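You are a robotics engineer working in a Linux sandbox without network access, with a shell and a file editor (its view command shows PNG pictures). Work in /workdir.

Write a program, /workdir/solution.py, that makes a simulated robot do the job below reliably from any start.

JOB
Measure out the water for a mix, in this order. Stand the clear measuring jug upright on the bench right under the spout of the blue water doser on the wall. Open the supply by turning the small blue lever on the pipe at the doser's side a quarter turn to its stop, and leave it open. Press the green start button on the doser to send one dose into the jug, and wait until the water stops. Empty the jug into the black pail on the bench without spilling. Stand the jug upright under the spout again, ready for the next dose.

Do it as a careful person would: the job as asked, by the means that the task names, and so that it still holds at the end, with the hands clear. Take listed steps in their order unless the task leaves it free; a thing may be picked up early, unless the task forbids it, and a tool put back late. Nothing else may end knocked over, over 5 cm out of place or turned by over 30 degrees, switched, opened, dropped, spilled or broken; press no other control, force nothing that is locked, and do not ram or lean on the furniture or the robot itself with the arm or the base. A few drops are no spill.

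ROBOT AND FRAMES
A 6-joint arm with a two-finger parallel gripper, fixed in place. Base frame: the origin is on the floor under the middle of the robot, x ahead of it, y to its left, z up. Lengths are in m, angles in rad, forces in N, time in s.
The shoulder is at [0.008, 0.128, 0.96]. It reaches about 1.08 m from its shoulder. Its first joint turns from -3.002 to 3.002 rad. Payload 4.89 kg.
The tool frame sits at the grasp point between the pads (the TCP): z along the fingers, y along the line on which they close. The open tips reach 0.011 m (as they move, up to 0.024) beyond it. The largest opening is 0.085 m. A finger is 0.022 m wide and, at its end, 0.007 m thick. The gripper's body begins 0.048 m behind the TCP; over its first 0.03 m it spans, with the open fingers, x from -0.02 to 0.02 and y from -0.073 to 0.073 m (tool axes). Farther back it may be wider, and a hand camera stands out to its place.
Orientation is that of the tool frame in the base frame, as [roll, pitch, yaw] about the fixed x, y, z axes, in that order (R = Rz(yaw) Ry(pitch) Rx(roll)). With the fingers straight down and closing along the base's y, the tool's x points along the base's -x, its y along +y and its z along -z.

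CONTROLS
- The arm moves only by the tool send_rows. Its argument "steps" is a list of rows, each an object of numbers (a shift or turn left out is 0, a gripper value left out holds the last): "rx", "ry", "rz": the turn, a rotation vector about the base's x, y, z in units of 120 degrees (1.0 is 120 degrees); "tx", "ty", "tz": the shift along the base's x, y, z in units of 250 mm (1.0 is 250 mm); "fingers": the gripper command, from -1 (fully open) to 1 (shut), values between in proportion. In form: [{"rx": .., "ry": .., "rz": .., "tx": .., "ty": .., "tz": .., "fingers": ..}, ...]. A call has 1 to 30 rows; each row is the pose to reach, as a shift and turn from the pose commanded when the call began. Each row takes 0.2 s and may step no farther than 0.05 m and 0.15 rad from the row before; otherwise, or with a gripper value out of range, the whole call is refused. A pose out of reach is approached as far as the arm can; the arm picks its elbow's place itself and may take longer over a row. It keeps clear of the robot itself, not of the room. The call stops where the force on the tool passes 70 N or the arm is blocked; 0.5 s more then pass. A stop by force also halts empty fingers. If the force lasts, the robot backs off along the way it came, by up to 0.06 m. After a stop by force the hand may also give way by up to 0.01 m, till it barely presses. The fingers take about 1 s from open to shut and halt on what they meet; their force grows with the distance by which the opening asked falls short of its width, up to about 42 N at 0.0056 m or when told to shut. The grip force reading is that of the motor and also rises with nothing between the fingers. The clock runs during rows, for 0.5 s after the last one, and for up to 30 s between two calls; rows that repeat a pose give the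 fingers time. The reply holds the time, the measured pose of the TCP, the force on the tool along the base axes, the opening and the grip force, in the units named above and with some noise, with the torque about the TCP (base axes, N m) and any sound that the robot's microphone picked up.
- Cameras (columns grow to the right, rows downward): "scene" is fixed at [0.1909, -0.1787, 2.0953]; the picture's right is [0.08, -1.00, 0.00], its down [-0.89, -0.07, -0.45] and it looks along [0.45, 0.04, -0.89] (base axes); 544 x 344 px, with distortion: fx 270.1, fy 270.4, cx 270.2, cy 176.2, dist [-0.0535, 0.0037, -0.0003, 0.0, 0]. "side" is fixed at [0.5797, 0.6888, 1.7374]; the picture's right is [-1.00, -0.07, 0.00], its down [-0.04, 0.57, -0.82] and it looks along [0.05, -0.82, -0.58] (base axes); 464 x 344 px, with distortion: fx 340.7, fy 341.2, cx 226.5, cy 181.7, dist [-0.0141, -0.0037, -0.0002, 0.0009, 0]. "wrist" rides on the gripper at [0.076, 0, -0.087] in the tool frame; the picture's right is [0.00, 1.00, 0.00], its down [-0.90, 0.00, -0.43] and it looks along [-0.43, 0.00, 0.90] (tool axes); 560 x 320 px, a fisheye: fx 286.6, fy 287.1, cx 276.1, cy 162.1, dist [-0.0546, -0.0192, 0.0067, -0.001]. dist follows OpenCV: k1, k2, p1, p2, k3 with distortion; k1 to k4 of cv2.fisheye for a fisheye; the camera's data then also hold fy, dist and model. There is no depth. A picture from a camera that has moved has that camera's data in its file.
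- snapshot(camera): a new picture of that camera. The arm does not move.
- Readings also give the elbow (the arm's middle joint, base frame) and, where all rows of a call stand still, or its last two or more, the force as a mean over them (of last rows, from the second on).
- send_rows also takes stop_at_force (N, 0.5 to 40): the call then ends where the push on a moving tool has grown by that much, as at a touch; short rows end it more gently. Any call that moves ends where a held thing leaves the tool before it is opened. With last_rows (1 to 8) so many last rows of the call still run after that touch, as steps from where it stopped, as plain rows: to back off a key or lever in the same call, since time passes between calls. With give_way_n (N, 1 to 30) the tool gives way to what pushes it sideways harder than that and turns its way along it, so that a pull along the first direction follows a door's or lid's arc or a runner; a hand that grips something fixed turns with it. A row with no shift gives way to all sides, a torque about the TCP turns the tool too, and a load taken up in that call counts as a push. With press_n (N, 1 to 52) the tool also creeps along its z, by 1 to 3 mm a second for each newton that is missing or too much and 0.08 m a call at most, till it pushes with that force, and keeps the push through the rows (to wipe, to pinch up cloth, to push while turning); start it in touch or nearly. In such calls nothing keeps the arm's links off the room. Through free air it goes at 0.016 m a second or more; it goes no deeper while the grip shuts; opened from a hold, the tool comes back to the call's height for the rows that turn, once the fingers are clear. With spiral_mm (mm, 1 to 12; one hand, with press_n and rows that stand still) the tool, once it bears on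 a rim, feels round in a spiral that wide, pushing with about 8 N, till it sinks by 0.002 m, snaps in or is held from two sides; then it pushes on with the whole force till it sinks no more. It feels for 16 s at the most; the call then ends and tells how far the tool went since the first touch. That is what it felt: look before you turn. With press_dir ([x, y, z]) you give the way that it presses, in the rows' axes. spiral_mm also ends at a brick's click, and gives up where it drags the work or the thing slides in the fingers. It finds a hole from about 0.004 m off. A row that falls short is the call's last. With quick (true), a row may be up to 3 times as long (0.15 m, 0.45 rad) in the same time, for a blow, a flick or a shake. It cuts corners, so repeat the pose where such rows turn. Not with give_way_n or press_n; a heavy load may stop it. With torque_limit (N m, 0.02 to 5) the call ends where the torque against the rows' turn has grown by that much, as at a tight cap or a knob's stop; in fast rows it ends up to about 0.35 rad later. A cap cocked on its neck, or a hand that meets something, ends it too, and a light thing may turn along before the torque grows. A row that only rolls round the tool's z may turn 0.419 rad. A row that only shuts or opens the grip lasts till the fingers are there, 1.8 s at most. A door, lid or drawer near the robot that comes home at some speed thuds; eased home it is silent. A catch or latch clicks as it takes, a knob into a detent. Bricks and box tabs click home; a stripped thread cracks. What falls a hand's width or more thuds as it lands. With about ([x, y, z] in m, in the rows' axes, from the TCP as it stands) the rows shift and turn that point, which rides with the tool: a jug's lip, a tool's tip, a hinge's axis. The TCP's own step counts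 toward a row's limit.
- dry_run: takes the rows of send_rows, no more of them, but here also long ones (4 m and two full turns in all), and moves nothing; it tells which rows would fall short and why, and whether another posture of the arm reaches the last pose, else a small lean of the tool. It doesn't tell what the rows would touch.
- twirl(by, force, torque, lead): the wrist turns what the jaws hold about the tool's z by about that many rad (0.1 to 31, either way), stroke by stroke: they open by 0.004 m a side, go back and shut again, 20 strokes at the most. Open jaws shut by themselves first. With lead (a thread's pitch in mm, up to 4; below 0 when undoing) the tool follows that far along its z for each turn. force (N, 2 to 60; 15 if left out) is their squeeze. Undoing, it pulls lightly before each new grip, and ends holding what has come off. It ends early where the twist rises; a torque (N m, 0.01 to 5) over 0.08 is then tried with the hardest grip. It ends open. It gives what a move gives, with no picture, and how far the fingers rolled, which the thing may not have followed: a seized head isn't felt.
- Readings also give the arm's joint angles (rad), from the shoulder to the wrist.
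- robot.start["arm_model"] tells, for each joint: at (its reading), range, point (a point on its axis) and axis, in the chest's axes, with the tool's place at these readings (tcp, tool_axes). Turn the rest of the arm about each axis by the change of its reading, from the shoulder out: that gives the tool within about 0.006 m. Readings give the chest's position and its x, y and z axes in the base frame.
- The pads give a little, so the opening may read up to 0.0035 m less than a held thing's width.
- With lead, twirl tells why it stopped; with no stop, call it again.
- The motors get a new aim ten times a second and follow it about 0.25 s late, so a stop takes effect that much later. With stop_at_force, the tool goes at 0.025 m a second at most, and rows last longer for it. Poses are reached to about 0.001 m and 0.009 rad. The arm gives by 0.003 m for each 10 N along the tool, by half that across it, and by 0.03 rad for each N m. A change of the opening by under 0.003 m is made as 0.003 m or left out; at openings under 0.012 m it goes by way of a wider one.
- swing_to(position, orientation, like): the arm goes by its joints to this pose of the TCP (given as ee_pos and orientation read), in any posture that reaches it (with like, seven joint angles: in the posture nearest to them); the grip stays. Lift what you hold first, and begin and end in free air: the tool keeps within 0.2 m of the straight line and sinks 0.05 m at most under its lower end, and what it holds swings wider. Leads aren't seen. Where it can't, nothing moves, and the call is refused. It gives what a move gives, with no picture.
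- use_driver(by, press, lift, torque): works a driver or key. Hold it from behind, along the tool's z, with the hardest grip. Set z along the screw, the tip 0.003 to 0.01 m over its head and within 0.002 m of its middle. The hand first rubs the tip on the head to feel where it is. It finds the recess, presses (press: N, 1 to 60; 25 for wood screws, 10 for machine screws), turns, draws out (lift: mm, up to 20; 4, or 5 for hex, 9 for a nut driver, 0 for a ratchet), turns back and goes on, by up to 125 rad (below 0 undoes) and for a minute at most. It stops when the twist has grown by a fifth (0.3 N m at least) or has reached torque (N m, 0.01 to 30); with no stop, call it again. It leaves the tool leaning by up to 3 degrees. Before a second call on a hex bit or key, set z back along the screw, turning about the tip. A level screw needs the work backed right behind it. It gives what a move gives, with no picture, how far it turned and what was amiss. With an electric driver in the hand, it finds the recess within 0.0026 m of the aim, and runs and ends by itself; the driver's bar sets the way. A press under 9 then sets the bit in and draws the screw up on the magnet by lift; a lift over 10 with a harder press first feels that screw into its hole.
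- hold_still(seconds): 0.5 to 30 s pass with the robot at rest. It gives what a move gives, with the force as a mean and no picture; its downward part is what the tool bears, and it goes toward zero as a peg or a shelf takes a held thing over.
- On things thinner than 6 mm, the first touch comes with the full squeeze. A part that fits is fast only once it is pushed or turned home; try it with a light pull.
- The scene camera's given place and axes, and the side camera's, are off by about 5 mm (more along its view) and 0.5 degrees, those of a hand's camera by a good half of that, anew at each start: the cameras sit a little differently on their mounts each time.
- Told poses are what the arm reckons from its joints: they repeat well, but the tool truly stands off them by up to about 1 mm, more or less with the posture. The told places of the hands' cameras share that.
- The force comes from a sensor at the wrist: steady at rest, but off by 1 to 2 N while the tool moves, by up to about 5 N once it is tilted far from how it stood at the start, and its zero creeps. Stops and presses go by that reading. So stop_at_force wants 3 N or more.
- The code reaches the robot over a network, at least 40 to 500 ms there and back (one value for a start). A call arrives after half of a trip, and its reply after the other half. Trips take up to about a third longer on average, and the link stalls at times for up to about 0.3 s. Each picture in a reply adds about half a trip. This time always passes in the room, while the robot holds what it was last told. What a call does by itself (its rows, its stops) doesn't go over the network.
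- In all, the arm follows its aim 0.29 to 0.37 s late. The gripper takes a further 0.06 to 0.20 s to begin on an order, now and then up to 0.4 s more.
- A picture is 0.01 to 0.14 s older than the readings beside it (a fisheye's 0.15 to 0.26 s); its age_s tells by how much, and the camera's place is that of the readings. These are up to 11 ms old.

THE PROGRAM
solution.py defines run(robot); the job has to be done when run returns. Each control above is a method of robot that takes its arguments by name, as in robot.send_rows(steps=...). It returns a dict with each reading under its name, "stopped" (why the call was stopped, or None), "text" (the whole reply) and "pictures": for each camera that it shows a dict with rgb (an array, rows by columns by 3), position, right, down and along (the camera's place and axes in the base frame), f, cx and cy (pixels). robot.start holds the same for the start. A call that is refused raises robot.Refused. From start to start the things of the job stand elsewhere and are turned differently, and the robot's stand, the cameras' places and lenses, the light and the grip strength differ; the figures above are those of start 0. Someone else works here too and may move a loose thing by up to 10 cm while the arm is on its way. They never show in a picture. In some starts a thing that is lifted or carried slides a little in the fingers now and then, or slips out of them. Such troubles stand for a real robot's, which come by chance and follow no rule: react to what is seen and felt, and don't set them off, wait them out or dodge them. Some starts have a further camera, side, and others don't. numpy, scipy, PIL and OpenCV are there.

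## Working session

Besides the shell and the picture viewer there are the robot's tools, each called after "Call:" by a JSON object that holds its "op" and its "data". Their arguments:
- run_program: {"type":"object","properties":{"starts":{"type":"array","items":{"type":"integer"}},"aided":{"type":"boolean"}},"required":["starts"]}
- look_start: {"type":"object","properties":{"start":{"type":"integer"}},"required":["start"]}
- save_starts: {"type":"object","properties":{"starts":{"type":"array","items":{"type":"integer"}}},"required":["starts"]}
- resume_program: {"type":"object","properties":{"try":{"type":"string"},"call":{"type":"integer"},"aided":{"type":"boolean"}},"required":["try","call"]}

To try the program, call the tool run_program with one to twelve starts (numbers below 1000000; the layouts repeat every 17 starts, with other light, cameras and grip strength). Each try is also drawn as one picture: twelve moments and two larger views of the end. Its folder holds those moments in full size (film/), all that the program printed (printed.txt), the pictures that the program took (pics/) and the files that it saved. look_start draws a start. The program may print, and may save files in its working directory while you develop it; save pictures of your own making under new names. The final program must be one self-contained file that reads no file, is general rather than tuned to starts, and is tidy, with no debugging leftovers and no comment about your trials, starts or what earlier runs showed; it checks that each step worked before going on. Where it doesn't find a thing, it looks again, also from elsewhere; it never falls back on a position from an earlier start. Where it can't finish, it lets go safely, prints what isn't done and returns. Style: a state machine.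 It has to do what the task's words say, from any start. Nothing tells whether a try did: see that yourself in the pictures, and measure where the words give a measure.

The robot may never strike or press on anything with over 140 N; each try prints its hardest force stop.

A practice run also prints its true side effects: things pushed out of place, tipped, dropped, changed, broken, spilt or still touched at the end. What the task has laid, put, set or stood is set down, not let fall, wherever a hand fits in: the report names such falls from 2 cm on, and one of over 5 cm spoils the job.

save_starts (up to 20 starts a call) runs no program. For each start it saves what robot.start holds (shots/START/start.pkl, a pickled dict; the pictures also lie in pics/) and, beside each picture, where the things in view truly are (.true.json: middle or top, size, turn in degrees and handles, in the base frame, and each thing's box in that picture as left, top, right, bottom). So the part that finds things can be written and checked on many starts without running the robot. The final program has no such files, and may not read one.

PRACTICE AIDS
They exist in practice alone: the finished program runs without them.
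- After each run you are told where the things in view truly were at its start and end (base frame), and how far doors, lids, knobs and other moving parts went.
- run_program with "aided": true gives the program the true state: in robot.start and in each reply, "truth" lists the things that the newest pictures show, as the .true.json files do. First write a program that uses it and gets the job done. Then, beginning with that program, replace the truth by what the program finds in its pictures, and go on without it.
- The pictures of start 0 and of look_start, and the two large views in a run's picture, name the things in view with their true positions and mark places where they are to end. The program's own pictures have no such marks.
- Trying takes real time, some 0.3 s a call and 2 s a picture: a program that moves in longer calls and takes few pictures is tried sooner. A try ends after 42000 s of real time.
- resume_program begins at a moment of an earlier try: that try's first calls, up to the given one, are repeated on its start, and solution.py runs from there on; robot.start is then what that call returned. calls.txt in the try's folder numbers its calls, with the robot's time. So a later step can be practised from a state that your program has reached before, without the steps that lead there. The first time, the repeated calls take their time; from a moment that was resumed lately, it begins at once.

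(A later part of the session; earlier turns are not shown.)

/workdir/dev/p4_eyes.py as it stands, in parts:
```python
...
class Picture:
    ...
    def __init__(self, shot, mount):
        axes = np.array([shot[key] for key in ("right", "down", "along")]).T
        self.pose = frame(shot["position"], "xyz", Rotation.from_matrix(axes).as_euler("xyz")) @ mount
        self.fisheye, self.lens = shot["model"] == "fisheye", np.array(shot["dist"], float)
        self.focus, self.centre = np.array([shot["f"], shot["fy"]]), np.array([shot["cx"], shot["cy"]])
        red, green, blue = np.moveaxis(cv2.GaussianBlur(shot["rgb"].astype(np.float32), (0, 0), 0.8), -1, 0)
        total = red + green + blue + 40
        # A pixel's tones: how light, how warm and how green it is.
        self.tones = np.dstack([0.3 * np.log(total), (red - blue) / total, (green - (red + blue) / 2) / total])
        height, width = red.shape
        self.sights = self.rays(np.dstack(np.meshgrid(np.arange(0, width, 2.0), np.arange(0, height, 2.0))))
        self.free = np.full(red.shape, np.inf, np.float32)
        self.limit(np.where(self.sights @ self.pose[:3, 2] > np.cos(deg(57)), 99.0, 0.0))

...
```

View /workdir/runs/014_start113/film.png

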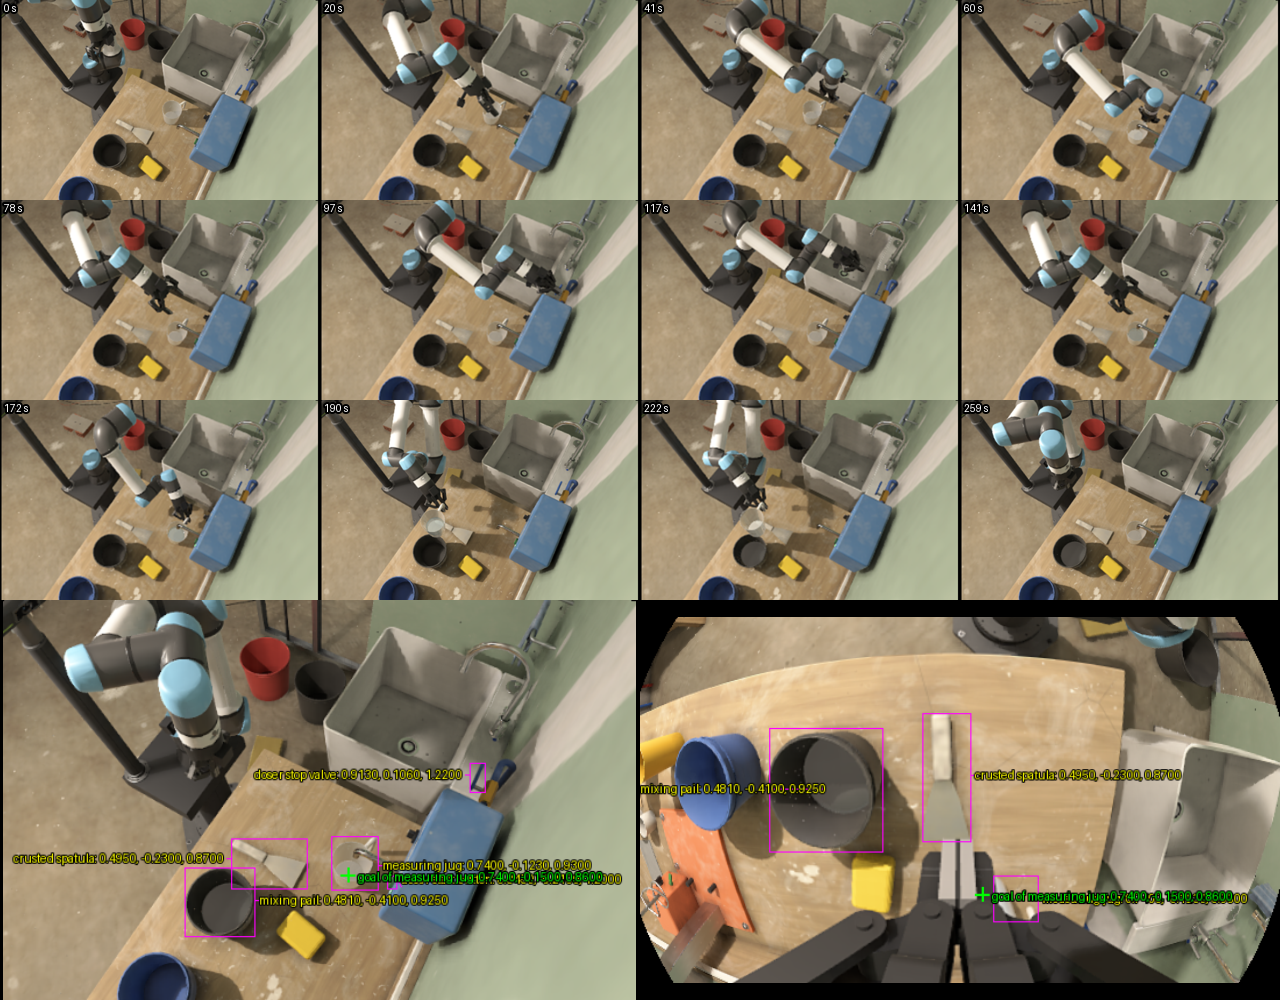

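Call:
{"op": "run_program", "data": {"starts": [114,115,116,117,118,4001,15027,27183,31415,58008,271828,904321]}}

```text
start 114: the program ran to its end; ended at 255 s after 120 calls; force stops 0; side effects: none; picture: runs/015_start114/film.png
truly, at the start (base frame, m): measuring jug middle [0.441, 0.023, 0.93], turned 131.0 degrees; doser stand top [0.69, -0.15, 0.86], turned -90.0 degrees; doser stop valve middle [0.863, 0.08, 1.246], turned to 0.0 degrees (shut 0.0, open 90.0); doser start button middle [0.795, -0.21, 1.2], slid to -0.0 (shut 0.0, open 0.004); mixing pail middle [0.443, -0.35, 0.925], turned -125.0 degrees
truly, at the end (base frame, m): measuring jug middle [0.691, -0.125, 0.93], turned 80.0 degrees; doser stand top [0.69, -0.15, 0.86], turned -90.0 degrees; doser stop valve middle [0.863, 0.106, 1.22], turned to 90.0 degrees (shut 0.0, open 90.0); doser start button middle [0.795, -0.21, 1.2], slid to -0.0 (shut 0.0, open 0.004); mixing pail middle [0.443, -0.35, 0.925], turned -125.0 degrees; doser dial middle [0.791, -0.09, 1.2], turned to 0.0 degrees (shut 0.0, open 120.0)
truly, parts that move: doser stop valve turns from 0 (shut) to 90 (open) degrees: 0 at the start, 0 to 90 on the way, 90 at the end; doser start button slides from 0 (shut) to 4 (open) mm: -0 at the start, -0 to 3.8 on the way, -0 at the end; doser dial turns from 0 (shut) to 120 (open) degrees: 0 at the start, 0 to 0 on the way, 0 at the end; tap spout turns from 0 (shut) to 60 (open) degrees: 0 at the start, 0 to 0 on the way, 0 at the end
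   0.0 s  find_doser
   7.7 s  measure_doser
  27.1 s  survey
  31.8 s  check_jug
  36.5 s  take_empty_jug
  55.9 s  stand_jug
  68.8 s  check_jug
  75.4 s  open_supply
 122.7 s  check_jug
 128.5 s  press_start
 140.8 s  await_dose
 148.6 s  check_jug
 153.9 s  lift_full_jug
 176.2 s  poise_jug
 187.8 s  pour
 222.9 s  stand_jug
 243.2 s  check_jug
 248.2 s  finish
Done: the dose is in the pail, and the jug stands under the spout.

start 115: the program ran to its end; ended at 311 s after 141 calls; force stops 0; side effects: none; picture: runs/015_start115/film.png
truly, at the start (base frame, m): measuring jug middle [0.585, -0.02, 0.93], turned -85.0 degrees; doser stand top [0.79, -0.2, 0.86], turned -90.0 degrees; doser stop valve middle [0.963, 0.03, 1.246], turned to 0.0 degrees (shut 0.0, open 90.0); doser start button middle [0.895, -0.26, 1.2], slid to -0.0 (shut 0.0, open 0.004); mixing pail middle [0.519, -0.459, 0.925], turned -20.0 degrees
truly, at the end (base frame, m): measuring jug middle [0.793, -0.173, 0.93], turned 78.0 degrees; doser stand top [0.79, -0.2, 0.86], turned -90.0 degrees; doser stop valve middle [0.963, 0.056, 1.22], turned to 90.0 degrees (shut 0.0, open 90.0); doser start button middle [0.895, -0.26, 1.2], slid to -0.0 (shut 0.0, open 0.004); mixing pail middle [0.519, -0.459, 0.925], turned -20.0 degrees; crusted spatula middle [0.448, -0.28, 0.87], turned 2.0 degrees
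truly, parts that move: doser stop valve turns from 0 (shut) to 90 (open) degrees: 0 at the start, 0 to 90 on the way, 90 at the end; doser start button slides from 0 (shut) to 4 (open) mm: -0 at the start, -0 to 3.3 on the way, -0 at the end; doser dial turns from 0 (shut) to 120 (open) degrees: 0 at the start, 0 to 0 on the way, 0 at the end; tap spout turns from 0 (shut) to 60 (open) degrees: 0 at the start, 0 to 0 on the way, 0 at the end
   0.0 s  find_doser
   7.7 s  measure_doser
  27.5 s  survey
  32.2 s  check_jug
  37.8 s  take_empty_jug
  60.8 s  stand_jug
  76.8 s  check_jug
  82.2 s  take_empty_jug
 105.1 s  stand_jug
 115.3 s  check_jug
 122.0 s  open_supply
 169.6 s  check_jug
 176.1 s  press_start
 187.9 s  await_dose
 195.9 s  check_jug
 201.4 s  lift_full_jug
 223.8 s  poise_jug
 236.0 s  pour
 271.5 s  stand_jug
 292.6 s  check_jug
 297.8 s  finish
Done: the dose is in the pail, and the jug stands under the spout.

start 116: the program ran to its end; ended at 264 s after 128 calls; force stops 0; side effects: none; picture: runs/015_start116/film.png
truly, at the start (base frame, m): measuring jug middle [0.407, -0.039, 0.93], turned -38.0 degrees; doser stand top [0.74, -0.2, 0.86], turned -90.0 degrees; doser stop valve middle [0.913, 0.03, 1.246], turned to 0.0 degrees (shut 0.0, open 90.0); doser start button middle [0.845, -0.26, 1.2], slid to -0.0 (shut 0.0, open 0.004); mixing pail middle [0.367, -0.545, 0.925], turned 73.0 degrees
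truly, at the end (base frame, m): measuring jug middle [0.743, -0.173, 0.93], turned 80.0 degrees; doser stand top [0.74, -0.2, 0.86], turned -90.0 degrees; doser stop valve middle [0.913, 0.056, 1.22], turned to 90.0 degrees (shut 0.0, open 90.0); doser start button middle [0.845, -0.26, 1.2], slid to -0.0 (shut 0.0, open 0.004); mixing pail middle [0.367, -0.545, 0.925], turned 73.0 degrees; crusted spatula middle [0.451, -0.335, 0.87], turned 2.0 degrees
truly, parts that move: doser stop valve turns from 0 (shut) to 90 (open) degrees: 0 at the start, 0 to 90 on the way, 90 at the end; doser start button slides from 0 (shut) to 4 (open) mm: -0 at the start, -0 to 3 on the way, -0 at the end; doser dial turns from 0 (shut) to 120 (open) degrees: 0 at the start, 0 to 0 on the way, 0 at the end; tap spout turns from 0 (shut) to 60 (open) degrees: 0 at the start, 0 to 0 on the way, 0 at the end
   0.0 s  find_doser
   7.3 s  measure_doser
  25.1 s  survey
  29.3 s  check_jug
  38.9 s  take_empty_jug
  59.5 s  stand_jug
  78.8 s  check_jug
  85.2 s  open_supply
 129.1 s  check_jug
 135.1 s  press_start
 146.0 s  await_dose
 153.3 s  check_jug
 157.8 s  lift_full_jug
 178.4 s  poise_jug
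 191.1 s  pour
 224.4 s  stand_jug
 246.6 s  check_jug
 251.6 s  finish
Done: the dose is in the pail, and the jug stands under the spout.

start 117: the program ran to its end; ended at 312 s after 123 calls; force stops 0; side effects: none; picture: runs/015_start117/film.png
truly, at the start (base frame, m): measuring jug middle [0.522, -0.084, 0.93], turned -155.0 degrees; doser stand top [0.74, -0.2, 0.86], turned -90.0 degrees; doser stop valve middle [0.913, 0.03, 1.246], turned to 0.0 degrees (shut 0.0, open 90.0); doser start button middle [0.845, -0.26, 1.2], slid to -0.0 (shut 0.0, open 0.004); mixing pail middle [0.461, -0.487, 0.925], turned 175.0 degrees
truly, at the end (base frame, m): measuring jug middle [0.747, -0.179, 0.93], turned 68.0 degrees; doser stand top [0.74, -0.2, 0.86], turned -90.0 degrees; doser stop valve middle [0.913, 0.056, 1.22], turned to 90.0 degrees (shut 0.0, open 90.0); doser start button middle [0.845, -0.26, 1.2], slid to -0.0 (shut 0.0, open 0.004); mixing pail middle [0.461, -0.487, 0.925], turned 175.0 degrees; crusted spatula middle [0.484, -0.284, 0.87], turned 0.0 degrees
truly, parts that move: doser stop valve turns from 0 (shut) to 90 (open) degrees: 0 at the start, 0 to 90 on the way, 90 at the end; doser start button slides from 0 (shut) to 4 (open) mm: -0 at the start, -0 to 3.6 on the way, -0 at the end; doser dial turns from 0 (shut) to 120 (open) degrees: 0 at the start, 0 to 0 on the way, 0 at the end; tap spout turns from 0 (shut) to 60 (open) degrees: 0 at the start, 0 to 0 on the way, 0 at the end
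   0.0 s  find_doser
   7.5 s  measure_doser
  31.6 s  survey
  37.6 s  check_jug
  44.5 s  take_empty_jug
  69.0 s  stand_jug
  84.5 s  check_jug
  91.8 s  open_supply
 146.6 s  check_jug
 154.2 s  press_start
 168.3 s  await_dose
 178.1 s  check_jug
 184.2 s  lift_full_jug
 210.8 s  poise_jug
 224.8 s  pour
 266.0 s  stand_jug
 289.8 s  check_jug
 295.8 s  finish
Done: the dose is in the pail, and the jug stands under the spout.

start 118: the program ran to its end; ended at 284 s after 140 calls; force stops 0; side effects: none; picture: runs/015_start118/film.png
truly, at the start (base frame, m): measuring jug middle [0.556, -0.072, 0.93], turned -147.0 degrees; doser stand top [0.69, -0.2, 0.86], turned -90.0 degrees; doser stop valve middle [0.863, 0.03, 1.246], turned to 0.0 degrees (shut 0.0, open 90.0); doser start button middle [0.795, -0.26, 1.2], slid to -0.0 (shut 0.0, open 0.004); mixing pail middle [0.452, -0.48, 0.925], turned 23.0 degrees
truly, at the end (base frame, m): measuring jug middle [0.695, -0.174, 0.93], turned 80.0 degrees; doser stand top [0.69, -0.2, 0.86], turned -90.0 degrees; doser stop valve middle [0.863, 0.056, 1.22], turned to 90.0 degrees (shut 0.0, open 90.0); doser start button middle [0.795, -0.26, 1.2], slid to -0.0 (shut 0.0, open 0.004); mixing pail middle [0.452, -0.48, 0.925], turned 23.0 degrees; crusted spatula middle [0.361, -0.28, 0.87], turned 2.0 degrees
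truly, parts that move: doser stop valve turns from 0 (shut) to 90 (open) degrees: 0 at the start, 0 to 90 on the way, 90 at the end; doser start button slides from 0 (shut) to 4 (open) mm: -0 at the start, -0 to 3.8 on the way, -0 at the end; doser dial turns from 0 (shut) to 120 (open) degrees: 0 at the start, 0 to 0 on the way, 0 at the end; tap spout turns from 0 (shut) to 60 (open) degrees: 0 at the start, 0 to 0 on the way, 0 at the end
   0.0 s  find_doser
   6.6 s  measure_doser
  24.4 s  survey
  30.2 s  check_jug
  35.3 s  take_empty_jug
  54.5 s  stand_jug
  66.5 s  check_jug
  71.5 s  take_empty_jug
  92.9 s  stand_jug
 102.4 s  check_jug
 108.8 s  open_supply
 153.8 s  check_jug
 159.2 s  press_start
 170.9 s  await_dose
 178.2 s  check_jug
 183.0 s  lift_full_jug
 203.6 s  poise_jug
 214.5 s  pour
 248.6 s  stand_jug
 267.9 s  check_jug
 272.9 s  finish
Done: the dose is in the pail, and the jug stands under the spout.

start 4001: the program ran to its end; ended at 305 s after 123 calls; force stops 0; side effects: none; picture: runs/015_start4001/film.png
truly, at the start (base frame, m): measuring jug middle [0.398, 0.015, 0.93], turned 95.0 degrees; doser stand top [0.69, -0.15, 0.86], turned -90.0 degrees; doser stop valve middle [0.863, 0.08, 1.246], turned to 0.0 degrees (shut 0.0, open 90.0); doser start button middle [0.795, -0.21, 1.2], slid to -0.0 (shut 0.0, open 0.004); mixing pail middle [0.422, -0.323, 0.925], turned 171.0 degrees; doser dial middle [0.791, -0.09, 1.2], turned to 0.0 degrees (shut 0.0, open 120.0)
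truly, at the end (base frame, m): measuring jug middle [0.694, -0.125, 0.93], turned 81.0 degrees; doser stand top [0.69, -0.15, 0.86], turned -90.0 degrees; doser stop valve middle [0.863, 0.106, 1.22], turned to 90.0 degrees (shut 0.0, open 90.0); doser start button middle [0.795, -0.21, 1.2], slid to -0.0 (shut 0.0, open 0.004); mixing pail middle [0.422, -0.323, 0.925], turned 171.0 degrees; crusted spatula middle [0.401, -0.156, 0.87], turned 2.0 degrees
truly, parts that move: doser stop valve turns from 0 (shut) to 90 (open) degrees: 0 at the start, 0 to 90 on the way, 90 at the end; doser start button slides from 0 (shut) to 4 (open) mm: -0 at the start, -0 to 3.9 on the way, -0 at the end; doser dial turns from 0 (shut) to 120 (open) degrees: 0 at the start, 0 to 0 on the way, 0 at the end; tap spout turns from 0 (shut) to 60 (open) degrees: 0 at the start, 0 to 0 on the way, 0 at the end
   0.0 s  find_doser
   7.3 s  measure_doser
  30.9 s  survey
  36.6 s  check_jug
  43.5 s  take_empty_jug
  68.3 s  stand_jug
  82.6 s  check_jug
  89.9 s  open_supply
 143.6 s  check_jug
 150.4 s  press_start
 164.4 s  await_dose
 174.0 s  check_jug
 180.2 s  lift_full_jug
 206.5 s  poise_jug
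 220.1 s  pour
 259.8 s  stand_jug
 283.9 s  check_jug
 289.6 s  finish
Done: the dose is in the pail, and the jug stands under the spout.

start 15027: the program ran to its end; ended at 261 s after 123 calls; force stops 0; side effects: none; picture: runs/015_start15027/film.png
truly, at the start (base frame, m): measuring jug middle [0.556, -0.072, 0.93], turned -147.0 degrees; doser stand top [0.69, -0.2, 0.86], turned -90.0 degrees; doser stop valve middle [0.863, 0.03, 1.246], turned to 0.0 degrees (shut 0.0, open 90.0); doser start button middle [0.795, -0.26, 1.2], slid to -0.0 (shut 0.0, open 0.004); mixing pail middle [0.452, -0.48, 0.925], turned 23.0 degrees
truly, at the end (base frame, m): measuring jug middle [0.695, -0.177, 0.93], turned 80.0 degrees; doser stand top [0.69, -0.2, 0.86], turned -90.0 degrees; doser stop valve middle [0.863, 0.056, 1.22], turned to 90.0 degrees (shut 0.0, open 90.0); doser start button middle [0.795, -0.26, 1.2], slid to -0.0 (shut 0.0, open 0.004); mixing pail middle [0.452, -0.48, 0.925], turned 23.0 degrees; crusted spatula middle [0.361, -0.28, 0.87], turned 2.0 degrees
truly, parts that move: doser stop valve turns from 0 (shut) to 90 (open) degrees: 0 at the start, 0 to 90 on the way, 90 at the end; doser start button slides from 0 (shut) to 4 (open) mm: -0 at the start, -0 to 3.2 on the way, -0 at the end; doser dial turns from 0 (shut) to 120 (open) degrees: 0 at the start, 0 to 0 on the way, 0 at the end; tap spout turns from 0 (shut) to 60 (open) degrees: 0 at the start, 0 to 0 on the way, 0 at the end
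   0.0 s  find_doser
   6.8 s  measure_doser
  25.8 s  survey
  31.9 s  check_jug
  37.4 s  take_empty_jug
  57.5 s  stand_jug
  71.0 s  check_jug
  77.7 s  open_supply
 123.5 s  check_jug
 129.0 s  press_start
 141.0 s  await_dose
 148.9 s  check_jug
 154.1 s  lift_full_jug
 175.9 s  poise_jug
 187.9 s  pour
 223.2 s  stand_jug
 243.5 s  check_jug
 248.7 s  finish
Done: the dose is in the pail, and the jug stands under the spout.

start 27183: the program ran to its end; ended at 323 s after 134 calls; force stops 0; side effects: none; picture: runs/015_start27183/film.png
truly, at the start (base frame, m): measuring jug middle [0.464, 0.026, 0.93], turned 76.0 degrees; doser stand top [0.79, -0.15, 0.86], turned -90.0 degrees; doser stop valve middle [0.963, 0.08, 1.246], turned to 0.0 degrees (shut 0.0, open 90.0); doser start button middle [0.895, -0.21, 1.2], slid to -0.0 (shut 0.0, open 0.004); mixing pail middle [0.455, -0.419, 0.925], turned -84.0 degrees
truly, at the end (base frame, m): measuring jug middle [0.8, -0.127, 0.93], turned 73.0 degrees; doser stand top [0.79, -0.15, 0.86], turned -90.0 degrees; doser stop valve middle [0.963, 0.106, 1.22], turned to 90.0 degrees (shut 0.0, open 90.0); doser start button middle [0.895, -0.21, 1.2], slid to -0.0 (shut 0.0, open 0.004); mixing pail middle [0.455, -0.419, 0.925], turned -84.0 degrees; crusted spatula middle [0.466, -0.23, 0.87], turned 2.0 degrees
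truly, parts that move: doser stop valve turns from 0 (shut) to 90 (open) degrees: 0 at the start, 0 to 90 on the way, 90 at the end; doser start button slides from 0 (shut) to 4 (open) mm: -0 at the start, -0 to 3.7 on the way, -0 at the end; doser dial turns from 0 (shut) to 120 (open) degrees: 0 at the start, 0 to 0 on the way, 0 at the end; tap spout turns from 0 (shut) to 60 (open) degrees: 0 at the start, 0 to 0 on the way, 0 at the end
   0.0 s  find_doser
   8.1 s  measure_doser
  30.9 s  survey
  36.5 s  check_jug
  42.9 s  take_empty_jug
  53.8 s  check_jug
  59.7 s  check_jug
  64.1 s  take_empty_jug
  89.0 s  stand_jug
 103.3 s  check_jug
 110.4 s  open_supply
 162.8 s  check_jug
 170.1 s  press_start
 183.5 s  await_dose
 192.8 s  check_jug
 198.9 s  lift_full_jug
 224.1 s  poise_jug
 238.4 s  pour
 278.9 s  stand_jug
 302.1 s  check_jug
 307.9 s  finish
Done: the dose is in the pail, and the jug stands under the spout.

start 31415: the program ran to its end; ended at 292 s after 140 calls; force stops 0; side effects: none; picture: runs/015_start31415/film.png
truly, at the start (base frame, m): measuring jug middle [0.556, -0.072, 0.93], turned -147.0 degrees; doser stand top [0.69, -0.2, 0.86], turned -90.0 degrees; doser stop valve middle [0.863, 0.03, 1.246], turned to 0.0 degrees (shut 0.0, open 90.0); doser start button middle [0.795, -0.26, 1.2], slid to -0.0 (shut 0.0, open 0.004); mixing pail middle [0.452, -0.48, 0.925], turned 23.0 degrees
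truly, at the end (base frame, m): measuring jug middle [0.694, -0.176, 0.93], turned 80.0 degrees; doser stand top [0.69, -0.2, 0.86], turned -90.0 degrees; doser stop valve middle [0.863, 0.056, 1.22], turned to 90.0 degrees (shut 0.0, open 90.0); doser start button middle [0.795, -0.26, 1.2], slid to -0.0 (shut 0.0, open 0.004); mixing pail middle [0.452, -0.48, 0.925], turned 23.0 degrees; crusted spatula middle [0.361, -0.28, 0.87], turned 2.0 degrees
truly, parts that move: doser stop valve turns from 0 (shut) to 90 (open) degrees: 0 at the start, 0 to 90 on the way, 90 at the end; doser start button slides from 0 (shut) to 4 (open) mm: -0 at the start, -0 to 3.2 on the way, -0 at the end; doser dial turns from 0 (shut) to 120 (open) degrees: 0 at the start, 0 to 0 on the way, 0 at the end; tap spout turns from 0 (shut) to 60 (open) degrees: 0 at the start, 0 to 0 on the way, 0 at the end
   0.0 s  find_doser
   6.3 s  measure_doser
  24.8 s  survey
  30.7 s  check_jug
  36.0 s  take_empty_jug
  55.9 s  stand_jug
  68.2 s  check_jug
  73.3 s  take_empty_jug
  95.1 s  stand_jug
 104.8 s  check_jug
 111.3 s  open_supply
 156.9 s  check_jug
 162.6 s  press_start
 174.6 s  await_dose
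 182.2 s  check_jug
 187.3 s  lift_full_jug
 208.5 s  poise_jug
 220.0 s  pour
 255.0 s  stand_jug
 274.6 s  check_jug
 279.5 s  finish
Done: the dose is in the pail, and the jug stands under the spout.

start 58008: the program ran to its end; ended at 326 s after 151 calls; force stops 0; side effects: none; picture: runs/015_start58008/film.png
truly, at the start (base frame, m): measuring jug middle [0.578, -0.154, 0.93], turned -1.0 degrees; doser stand top [0.69, -0.2, 0.86], turned -90.0 degrees; doser stop valve middle [0.863, 0.03, 1.246], turned to 0.0 degrees (shut 0.0, open 90.0); doser start button middle [0.795, -0.26, 1.2], slid to -0.0 (shut 0.0, open 0.004); mixing pail middle [0.362, -0.464, 0.925], turned 48.0 degrees
truly, at the end (base frame, m): measuring jug middle [0.693, -0.172, 0.93], turned 81.0 degrees; doser stand top [0.69, -0.2, 0.86], turned -90.0 degrees; doser stop valve middle [0.863, 0.056, 1.22], turned to 90.0 degrees (shut 0.0, open 90.0); doser start button middle [0.795, -0.26, 1.2], slid to -0.0 (shut 0.0, open 0.004); mixing pail middle [0.362, -0.464, 0.925], turned 48.0 degrees; crusted spatula middle [0.43, -0.28, 0.87], turned 2.0 degrees
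truly, parts that move: doser stop valve turns from 0 (shut) to 90 (open) degrees: 0 at the start, 0 to 90 on the way, 90 at the end; doser start button slides from 0 (shut) to 4 (open) mm: -0 at the start, -0 to 3.3 on the way, -0 at the end; doser dial turns from 0 (shut) to 120 (open) degrees: 0 at the start, 0 to 0 on the way, 0 at the end; tap spout turns from 0 (shut) to 60 (open) degrees: 0 at the start, 0 to 0 on the way, 0 at the end
   0.0 s  find_doser
   7.1 s  measure_doser
  27.6 s  survey
  34.0 s  check_jug
  51.6 s  take_empty_jug
  61.5 s  check_jug
  68.3 s  check_jug
  84.4 s  take_empty_jug
 106.0 s  stand_jug
 126.5 s  check_jug
 131.7 s  open_supply
 180.2 s  check_jug
 186.3 s  press_start
 198.4 s  await_dose
 206.7 s  check_jug
 212.2 s  lift_full_jug
 235.8 s  poise_jug
 249.0 s  pour
 285.3 s  stand_jug
 307.4 s  check_jug
 312.8 s  finish
Done: the dose is in the pail, and the jug stands under the spout.

start 271828: the program ran to its end; ended at 249 s after 123 calls; force stops 0; side effects: none; picture: runs/015_start271828/film.png
truly, at the start (base frame, m): measuring jug middle [0.522, -0.084, 0.93], turned -155.0 degrees; doser stand top [0.74, -0.2, 0.86], turned -90.0 degrees; doser stop valve middle [0.913, 0.03, 1.246], turned to 0.0 degrees (shut 0.0, open 90.0); doser start button middle [0.845, -0.26, 1.2], slid to -0.0 (shut 0.0, open 0.004); mixing pail middle [0.461, -0.487, 0.925], turned 175.0 degrees
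truly, at the end (base frame, m): measuring jug middle [0.743, -0.174, 0.93], turned 81.0 degrees; doser stand top [0.74, -0.2, 0.86], turned -90.0 degrees; doser stop valve middle [0.913, 0.056, 1.22], turned to 90.0 degrees (shut 0.0, open 90.0); doser start button middle [0.845, -0.26, 1.2], slid to -0.0 (shut 0.0, open 0.004); mixing pail middle [0.461, -0.487, 0.925], turned 175.0 degrees; crusted spatula middle [0.493, -0.28, 0.87], turned 2.0 degrees
truly, parts that move: doser stop valve turns from 0 (shut) to 90 (open) degrees: 0 at the start, 0 to 90 on the way, 90 at the end; doser start button slides from 0 (shut) to 4 (open) mm: -0 at the start, -0 to 3.3 on the way, -0 at the end; doser dial turns from 0 (shut) to 120 (open) degrees: 0 at the start, 0 to 0 on the way, 0 at the end; tap spout turns from 0 (shut) to 60 (open) degrees: 0 at the start, 0 to 0 on the way, 0 at the end
   0.0 s  find_doser
   6.3 s  measure_doser
  24.1 s  survey
  28.4 s  check_jug
  33.2 s  take_empty_jug
  52.2 s  stand_jug
  65.8 s  check_jug
  72.2 s  open_supply
 117.0 s  check_jug
 123.1 s  press_start
 134.5 s  await_dose
 141.8 s  check_jug
 146.4 s  lift_full_jug
 167.1 s  poise_jug
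 178.9 s  pour
 212.6 s  stand_jug
 232.3 s  check_jug
 237.1 s  finish
Done: the dose is in the pail, and the jug stands under the spout.

start 904321: the program ran to its end; ended at 248 s after 123 calls; force stops 0; side effects: none; picture: runs/015_start904321/film.png
truly, at the start (base frame, m): measuring jug middle [0.398, 0.015, 0.93], turned 95.0 degrees; doser stand top [0.69, -0.15, 0.86], turned -90.0 degrees; doser stop valve middle [0.863, 0.08, 1.246], turned to 0.0 degrees (shut 0.0, open 90.0); doser start button middle [0.795, -0.21, 1.2], slid to -0.0 (shut 0.0, open 0.004); mixing pail middle [0.422, -0.323, 0.925], turned 171.0 degrees
truly, at the end (base frame, m): measuring jug middle [0.694, -0.123, 0.93], turned 81.0 degrees; doser stand top [0.69, -0.15, 0.86], turned -90.0 degrees; doser stop valve middle [0.863, 0.106, 1.22], turned to 90.0 degrees (shut 0.0, open 90.0); doser start button middle [0.795, -0.21, 1.2], slid to -0.0 (shut 0.0, open 0.004); mixing pail middle [0.422, -0.323, 0.925], turned 171.0 degrees; crusted spatula middle [0.401, -0.156, 0.87], turned 2.0 degrees
truly, parts that move: doser stop valve turns from 0 (shut) to 90 (open) degrees: 0 at the start, 0 to 90 on the way, 90 at the end; doser start button slides from 0 (shut) to 4 (open) mm: -0 at the start, -0 to 3.6 on the way, -0 at the end; doser dial turns from 0 (shut) to 120 (open) degrees: 0 at the start, 0 to 0 on the way, 0 at the end; tap spout turns from 0 (shut) to 60 (open) degrees: 0 at the start, 0 to 0 on the way, 0 at the end
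   0.0 s  find_doser
   7.0 s  measure_doser
  25.0 s  survey
  29.4 s  check_jug
  34.4 s  take_empty_jug
  54.1 s  stand_jug
  66.3 s  check_jug
  72.8 s  open_supply
 116.8 s  check_jug
 122.4 s  press_start
 133.7 s  await_dose
 141.1 s  check_jug
 145.8 s  lift_full_jug
 167.1 s  poise_jug
 178.4 s  pour
 212.2 s  stand_jug
 231.4 s  check_jug
 236.3 s  finish
Done: the dose is in the pail, and the jug stands under the spout.
```

```bash
cd /workdir; ls runs/015_start117/pics | head -60; cat runs/015_start117/calls.txt | cut -c1-160 | sed -n 15,50p; ls runs/015_start117/film
```

```text
000_scene.json
000_scene.png
000_side.json
000_side.png
000_wrist.json
000_wrist.png
005_wrist.json
005_wrist.png
009_wrist.json
009_wrist.png
013_wrist.json
013_wrist.png
017_wrist.json
017_wrist.png
021_wrist.json
021_wrist.png
025_wrist.json
025_wrist.png
026_scene.json
026_scene.png
030_wrist.json
030_wrist.png
034_wrist.json
034_wrist.png
038_wrist.json
038_wrist.png
054_wrist.json
054_wrist.png
058_wrist.json
058_wrist.png
062_wrist.json
062_wrist.png
081_wrist.json
081_wrist.png
085_wrist.json
085_wrist.png
094_wrist.json
094_wrist.png
097_wrist.json
097_wrist.png
101_wrist.json
101_wrist.png
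104_wrist.json
104_wrist.png
108_wrist.json
108_wrist.png
116_wrist.json
116_wrist.png
117_scene.json
117_scene.png
123_wrist.json
123_wrist.png
124_scene.json
124_scene.png
127_wrist.json
127_wrist.png
128_scene.json
128_scene.png
136_wrist.json
136_wrist.png
15 31.6 s hold_still
16 32.1 s snapshot
17 36.0 s send_rows
18 37.6 s hold_still
19 38.1 s snapshot
20 39.0 s snapshot
21 43.0 s send_rows
22 44.5 s hold_still
23 45.1 s snapshot
24 49.1 s send_rows
25 50.6 s hold_still
26 51.1 s snapshot
27 55.9 s send_rows
28 57.5 s hold_still
29 58.0 s snapshot
30 62.1 s send_rows
31 63.7 s hold_still
32 66.0 s send_rows
33 69.0 s send_rows
34 75.2 s send_rows
35 79.1 s send_rows
36 81.2 s send_rows
37 84.5 s send_rows
38 90.3 s send_rows
39 91.8 s hold_still
40 92.3 s snapshot
41 96.7 s send_rows
42 98.2 s hold_still
43 98.7 s snapshot
44 102.5 s send_rows
45 104.0 s hold_still
46 104.5 s snapshot
47 107.9 s send_rows
48 113.8 s send_rows
49 116.8 s send_rows
50 119.6 s send_rows
00_0s.png
01_18s.png
02_39s.png
03_56s.png
04_75s.png
05_102s.png
06_123s.png
07_162s.png
08_196s.png
09_227s.png
10_276s.png
11_312s.png
```

View /workdir/runs/015_start117/film.png

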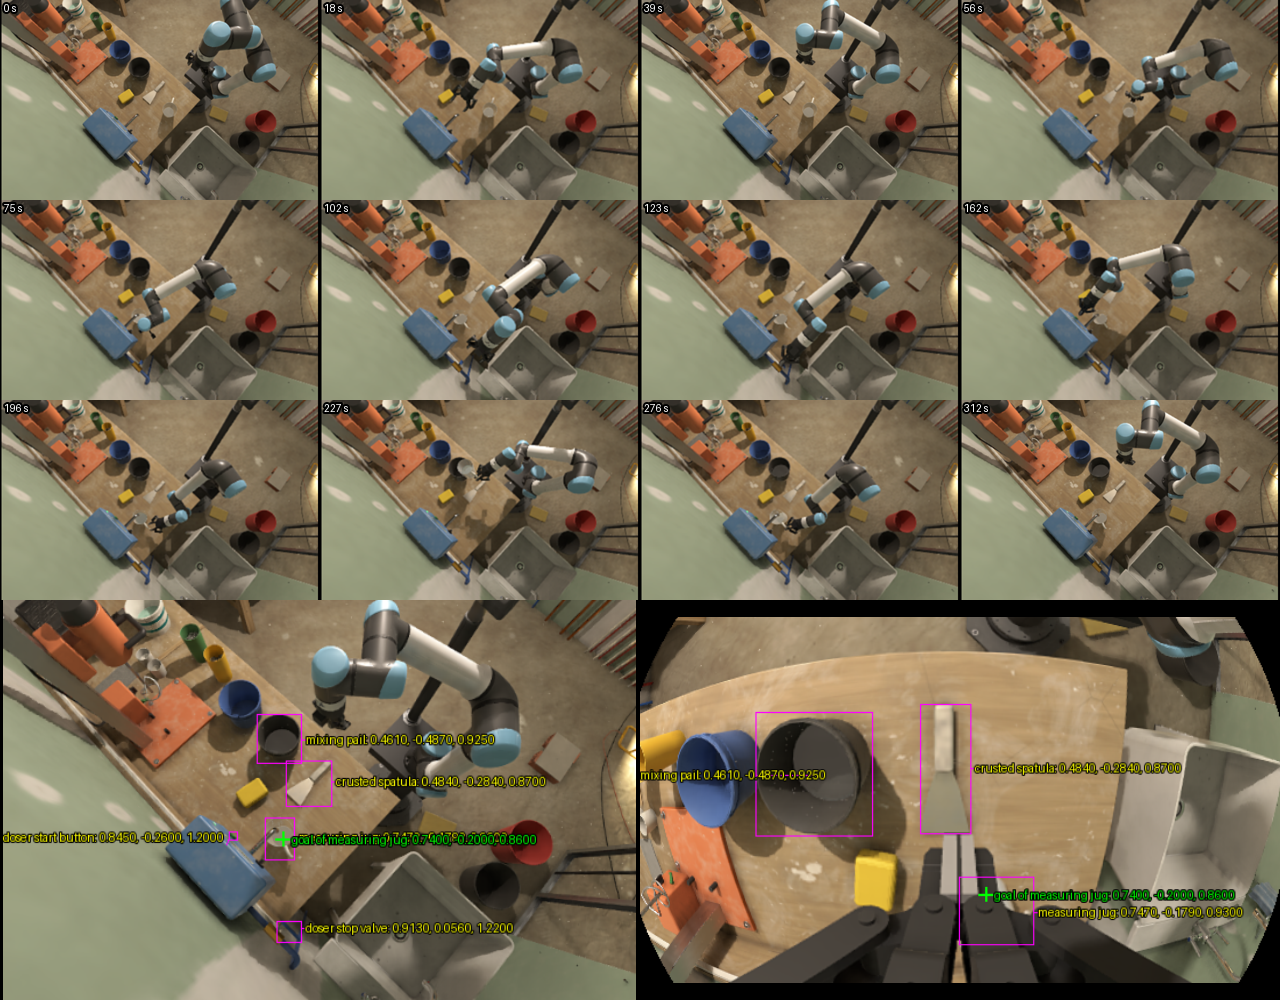

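```bash
cd /workdir; python3 - <<'E'
import cv2, numpy as np, glob, json, os
d='runs/015_start117/pics/'
fs=sorted(glob.glob(d+'*_scene.png'))
tiles=[]
for f in fs:
    j=json.load(open(f[:-4]+'.json'))
    im=cv2.imread(f)
    P=np.array([0.49,-0.28,0.87])-np.array(j['position'])
    x,y,z=[P@np.array(j[k]) for k in('right','down','along')]
    u,v=int(j['cx']+j['f']*x/z),int(j['cy']+j['f']*y/z)
    t=cv2.resize(im[max(v-45,0):v+45,max(u-45,0):u+45],(315,315),interpolation=cv2.INTER_CUBIC)
    cv2.putText(t,os.path.basename(f),(3,14),0,0.5,(0,0,255),1); tiles.append(t)
print(len(tiles))
row=np.hstack(tiles[:5])
ws=sorted(glob.glob(d+'*_wrist.png'))
print([os.path.basename(w)[:3] for w in ws])
sel=[w for w in ws if int(os.path.basename(w)[:3])>=101]
T=[]
for w in sel[:12]:
    t=cv2.resize(cv2.imread(w),(393,225)); cv2.putText(t,os.path.basename(w),(3,14),0,0.5,(0,0,255),1); T.append(t)
while len(T)%4: T.append(T[0]*0)
g=np.vstack([np.hstack(T[i:i+4]) for i in range(0,len(T),4)])
W=max(row.shape[1],g.shape[1])
pad=lambda a:np.pad(a,((0,0),(0,W-a.shape[1]),(0,0)))
cv2.imwrite('dev/chk117.png',np.vstack([pad(row),pad(g)]))
E
sed -n 78,125p runs/015_start117/calls.txt | tr '\n' ';'
```

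```text
5
['000', '005', '009', '013', '017', '021', '025', '030', '034', '038', '054', '058', '062', '081', '085', '094', '097', '101', '104', '108', '116', '123', '127', '136', '140', '148', '151', '155']
78 190.8 s hold_still;79 191.4 s snapshot;80 196.2 s send_rows;81 197.7 s hold_still;82 198.2 s snapshot;83 202.2 s send_rows;84 203.8 s hold_still;85 205.9 s send_rows;86 208.9 s send_rows;87 210.8 s hold_still;88 212.3 s hold_still;89 212.8 s snapshot;90 214.2 s snapshot;91 219.8 s send_rows;92 224.8 s send_rows;93 226.7 s hold_still;94 228.2 s hold_still;95 228.7 s snapshot;96 230.5 s snapshot;97 237.1 s send_rows;98 238.6 s hold_still;99 239.2 s snapshot;100 240.7 s snapshot;101 247.9 s send_rows;102 254.7 s send_rows;103 257.7 s hold_still;104 264.2 s send_rows;105 266.0 s hold_still;106 267.6 s hold_still;107 268.1 s snapshot;108 275.9 s send_rows;109 277.4 s hold_still;110 278.0 s snapshot;111 281.3 s send_rows;112 284.8 s send_rows;113 286.6 s send_rows;114 289.8 s send_rows;115 294.3 s send_rows;116 295.8 s hold_still;117 296.3 s snapshot;118 302.1 s send_rows;119 303.6 s hold_still;120 304.1 s snapshot;121 309.3 s send_rows;122 310.8 s hold_still;123 311.3 s snapshot;
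```

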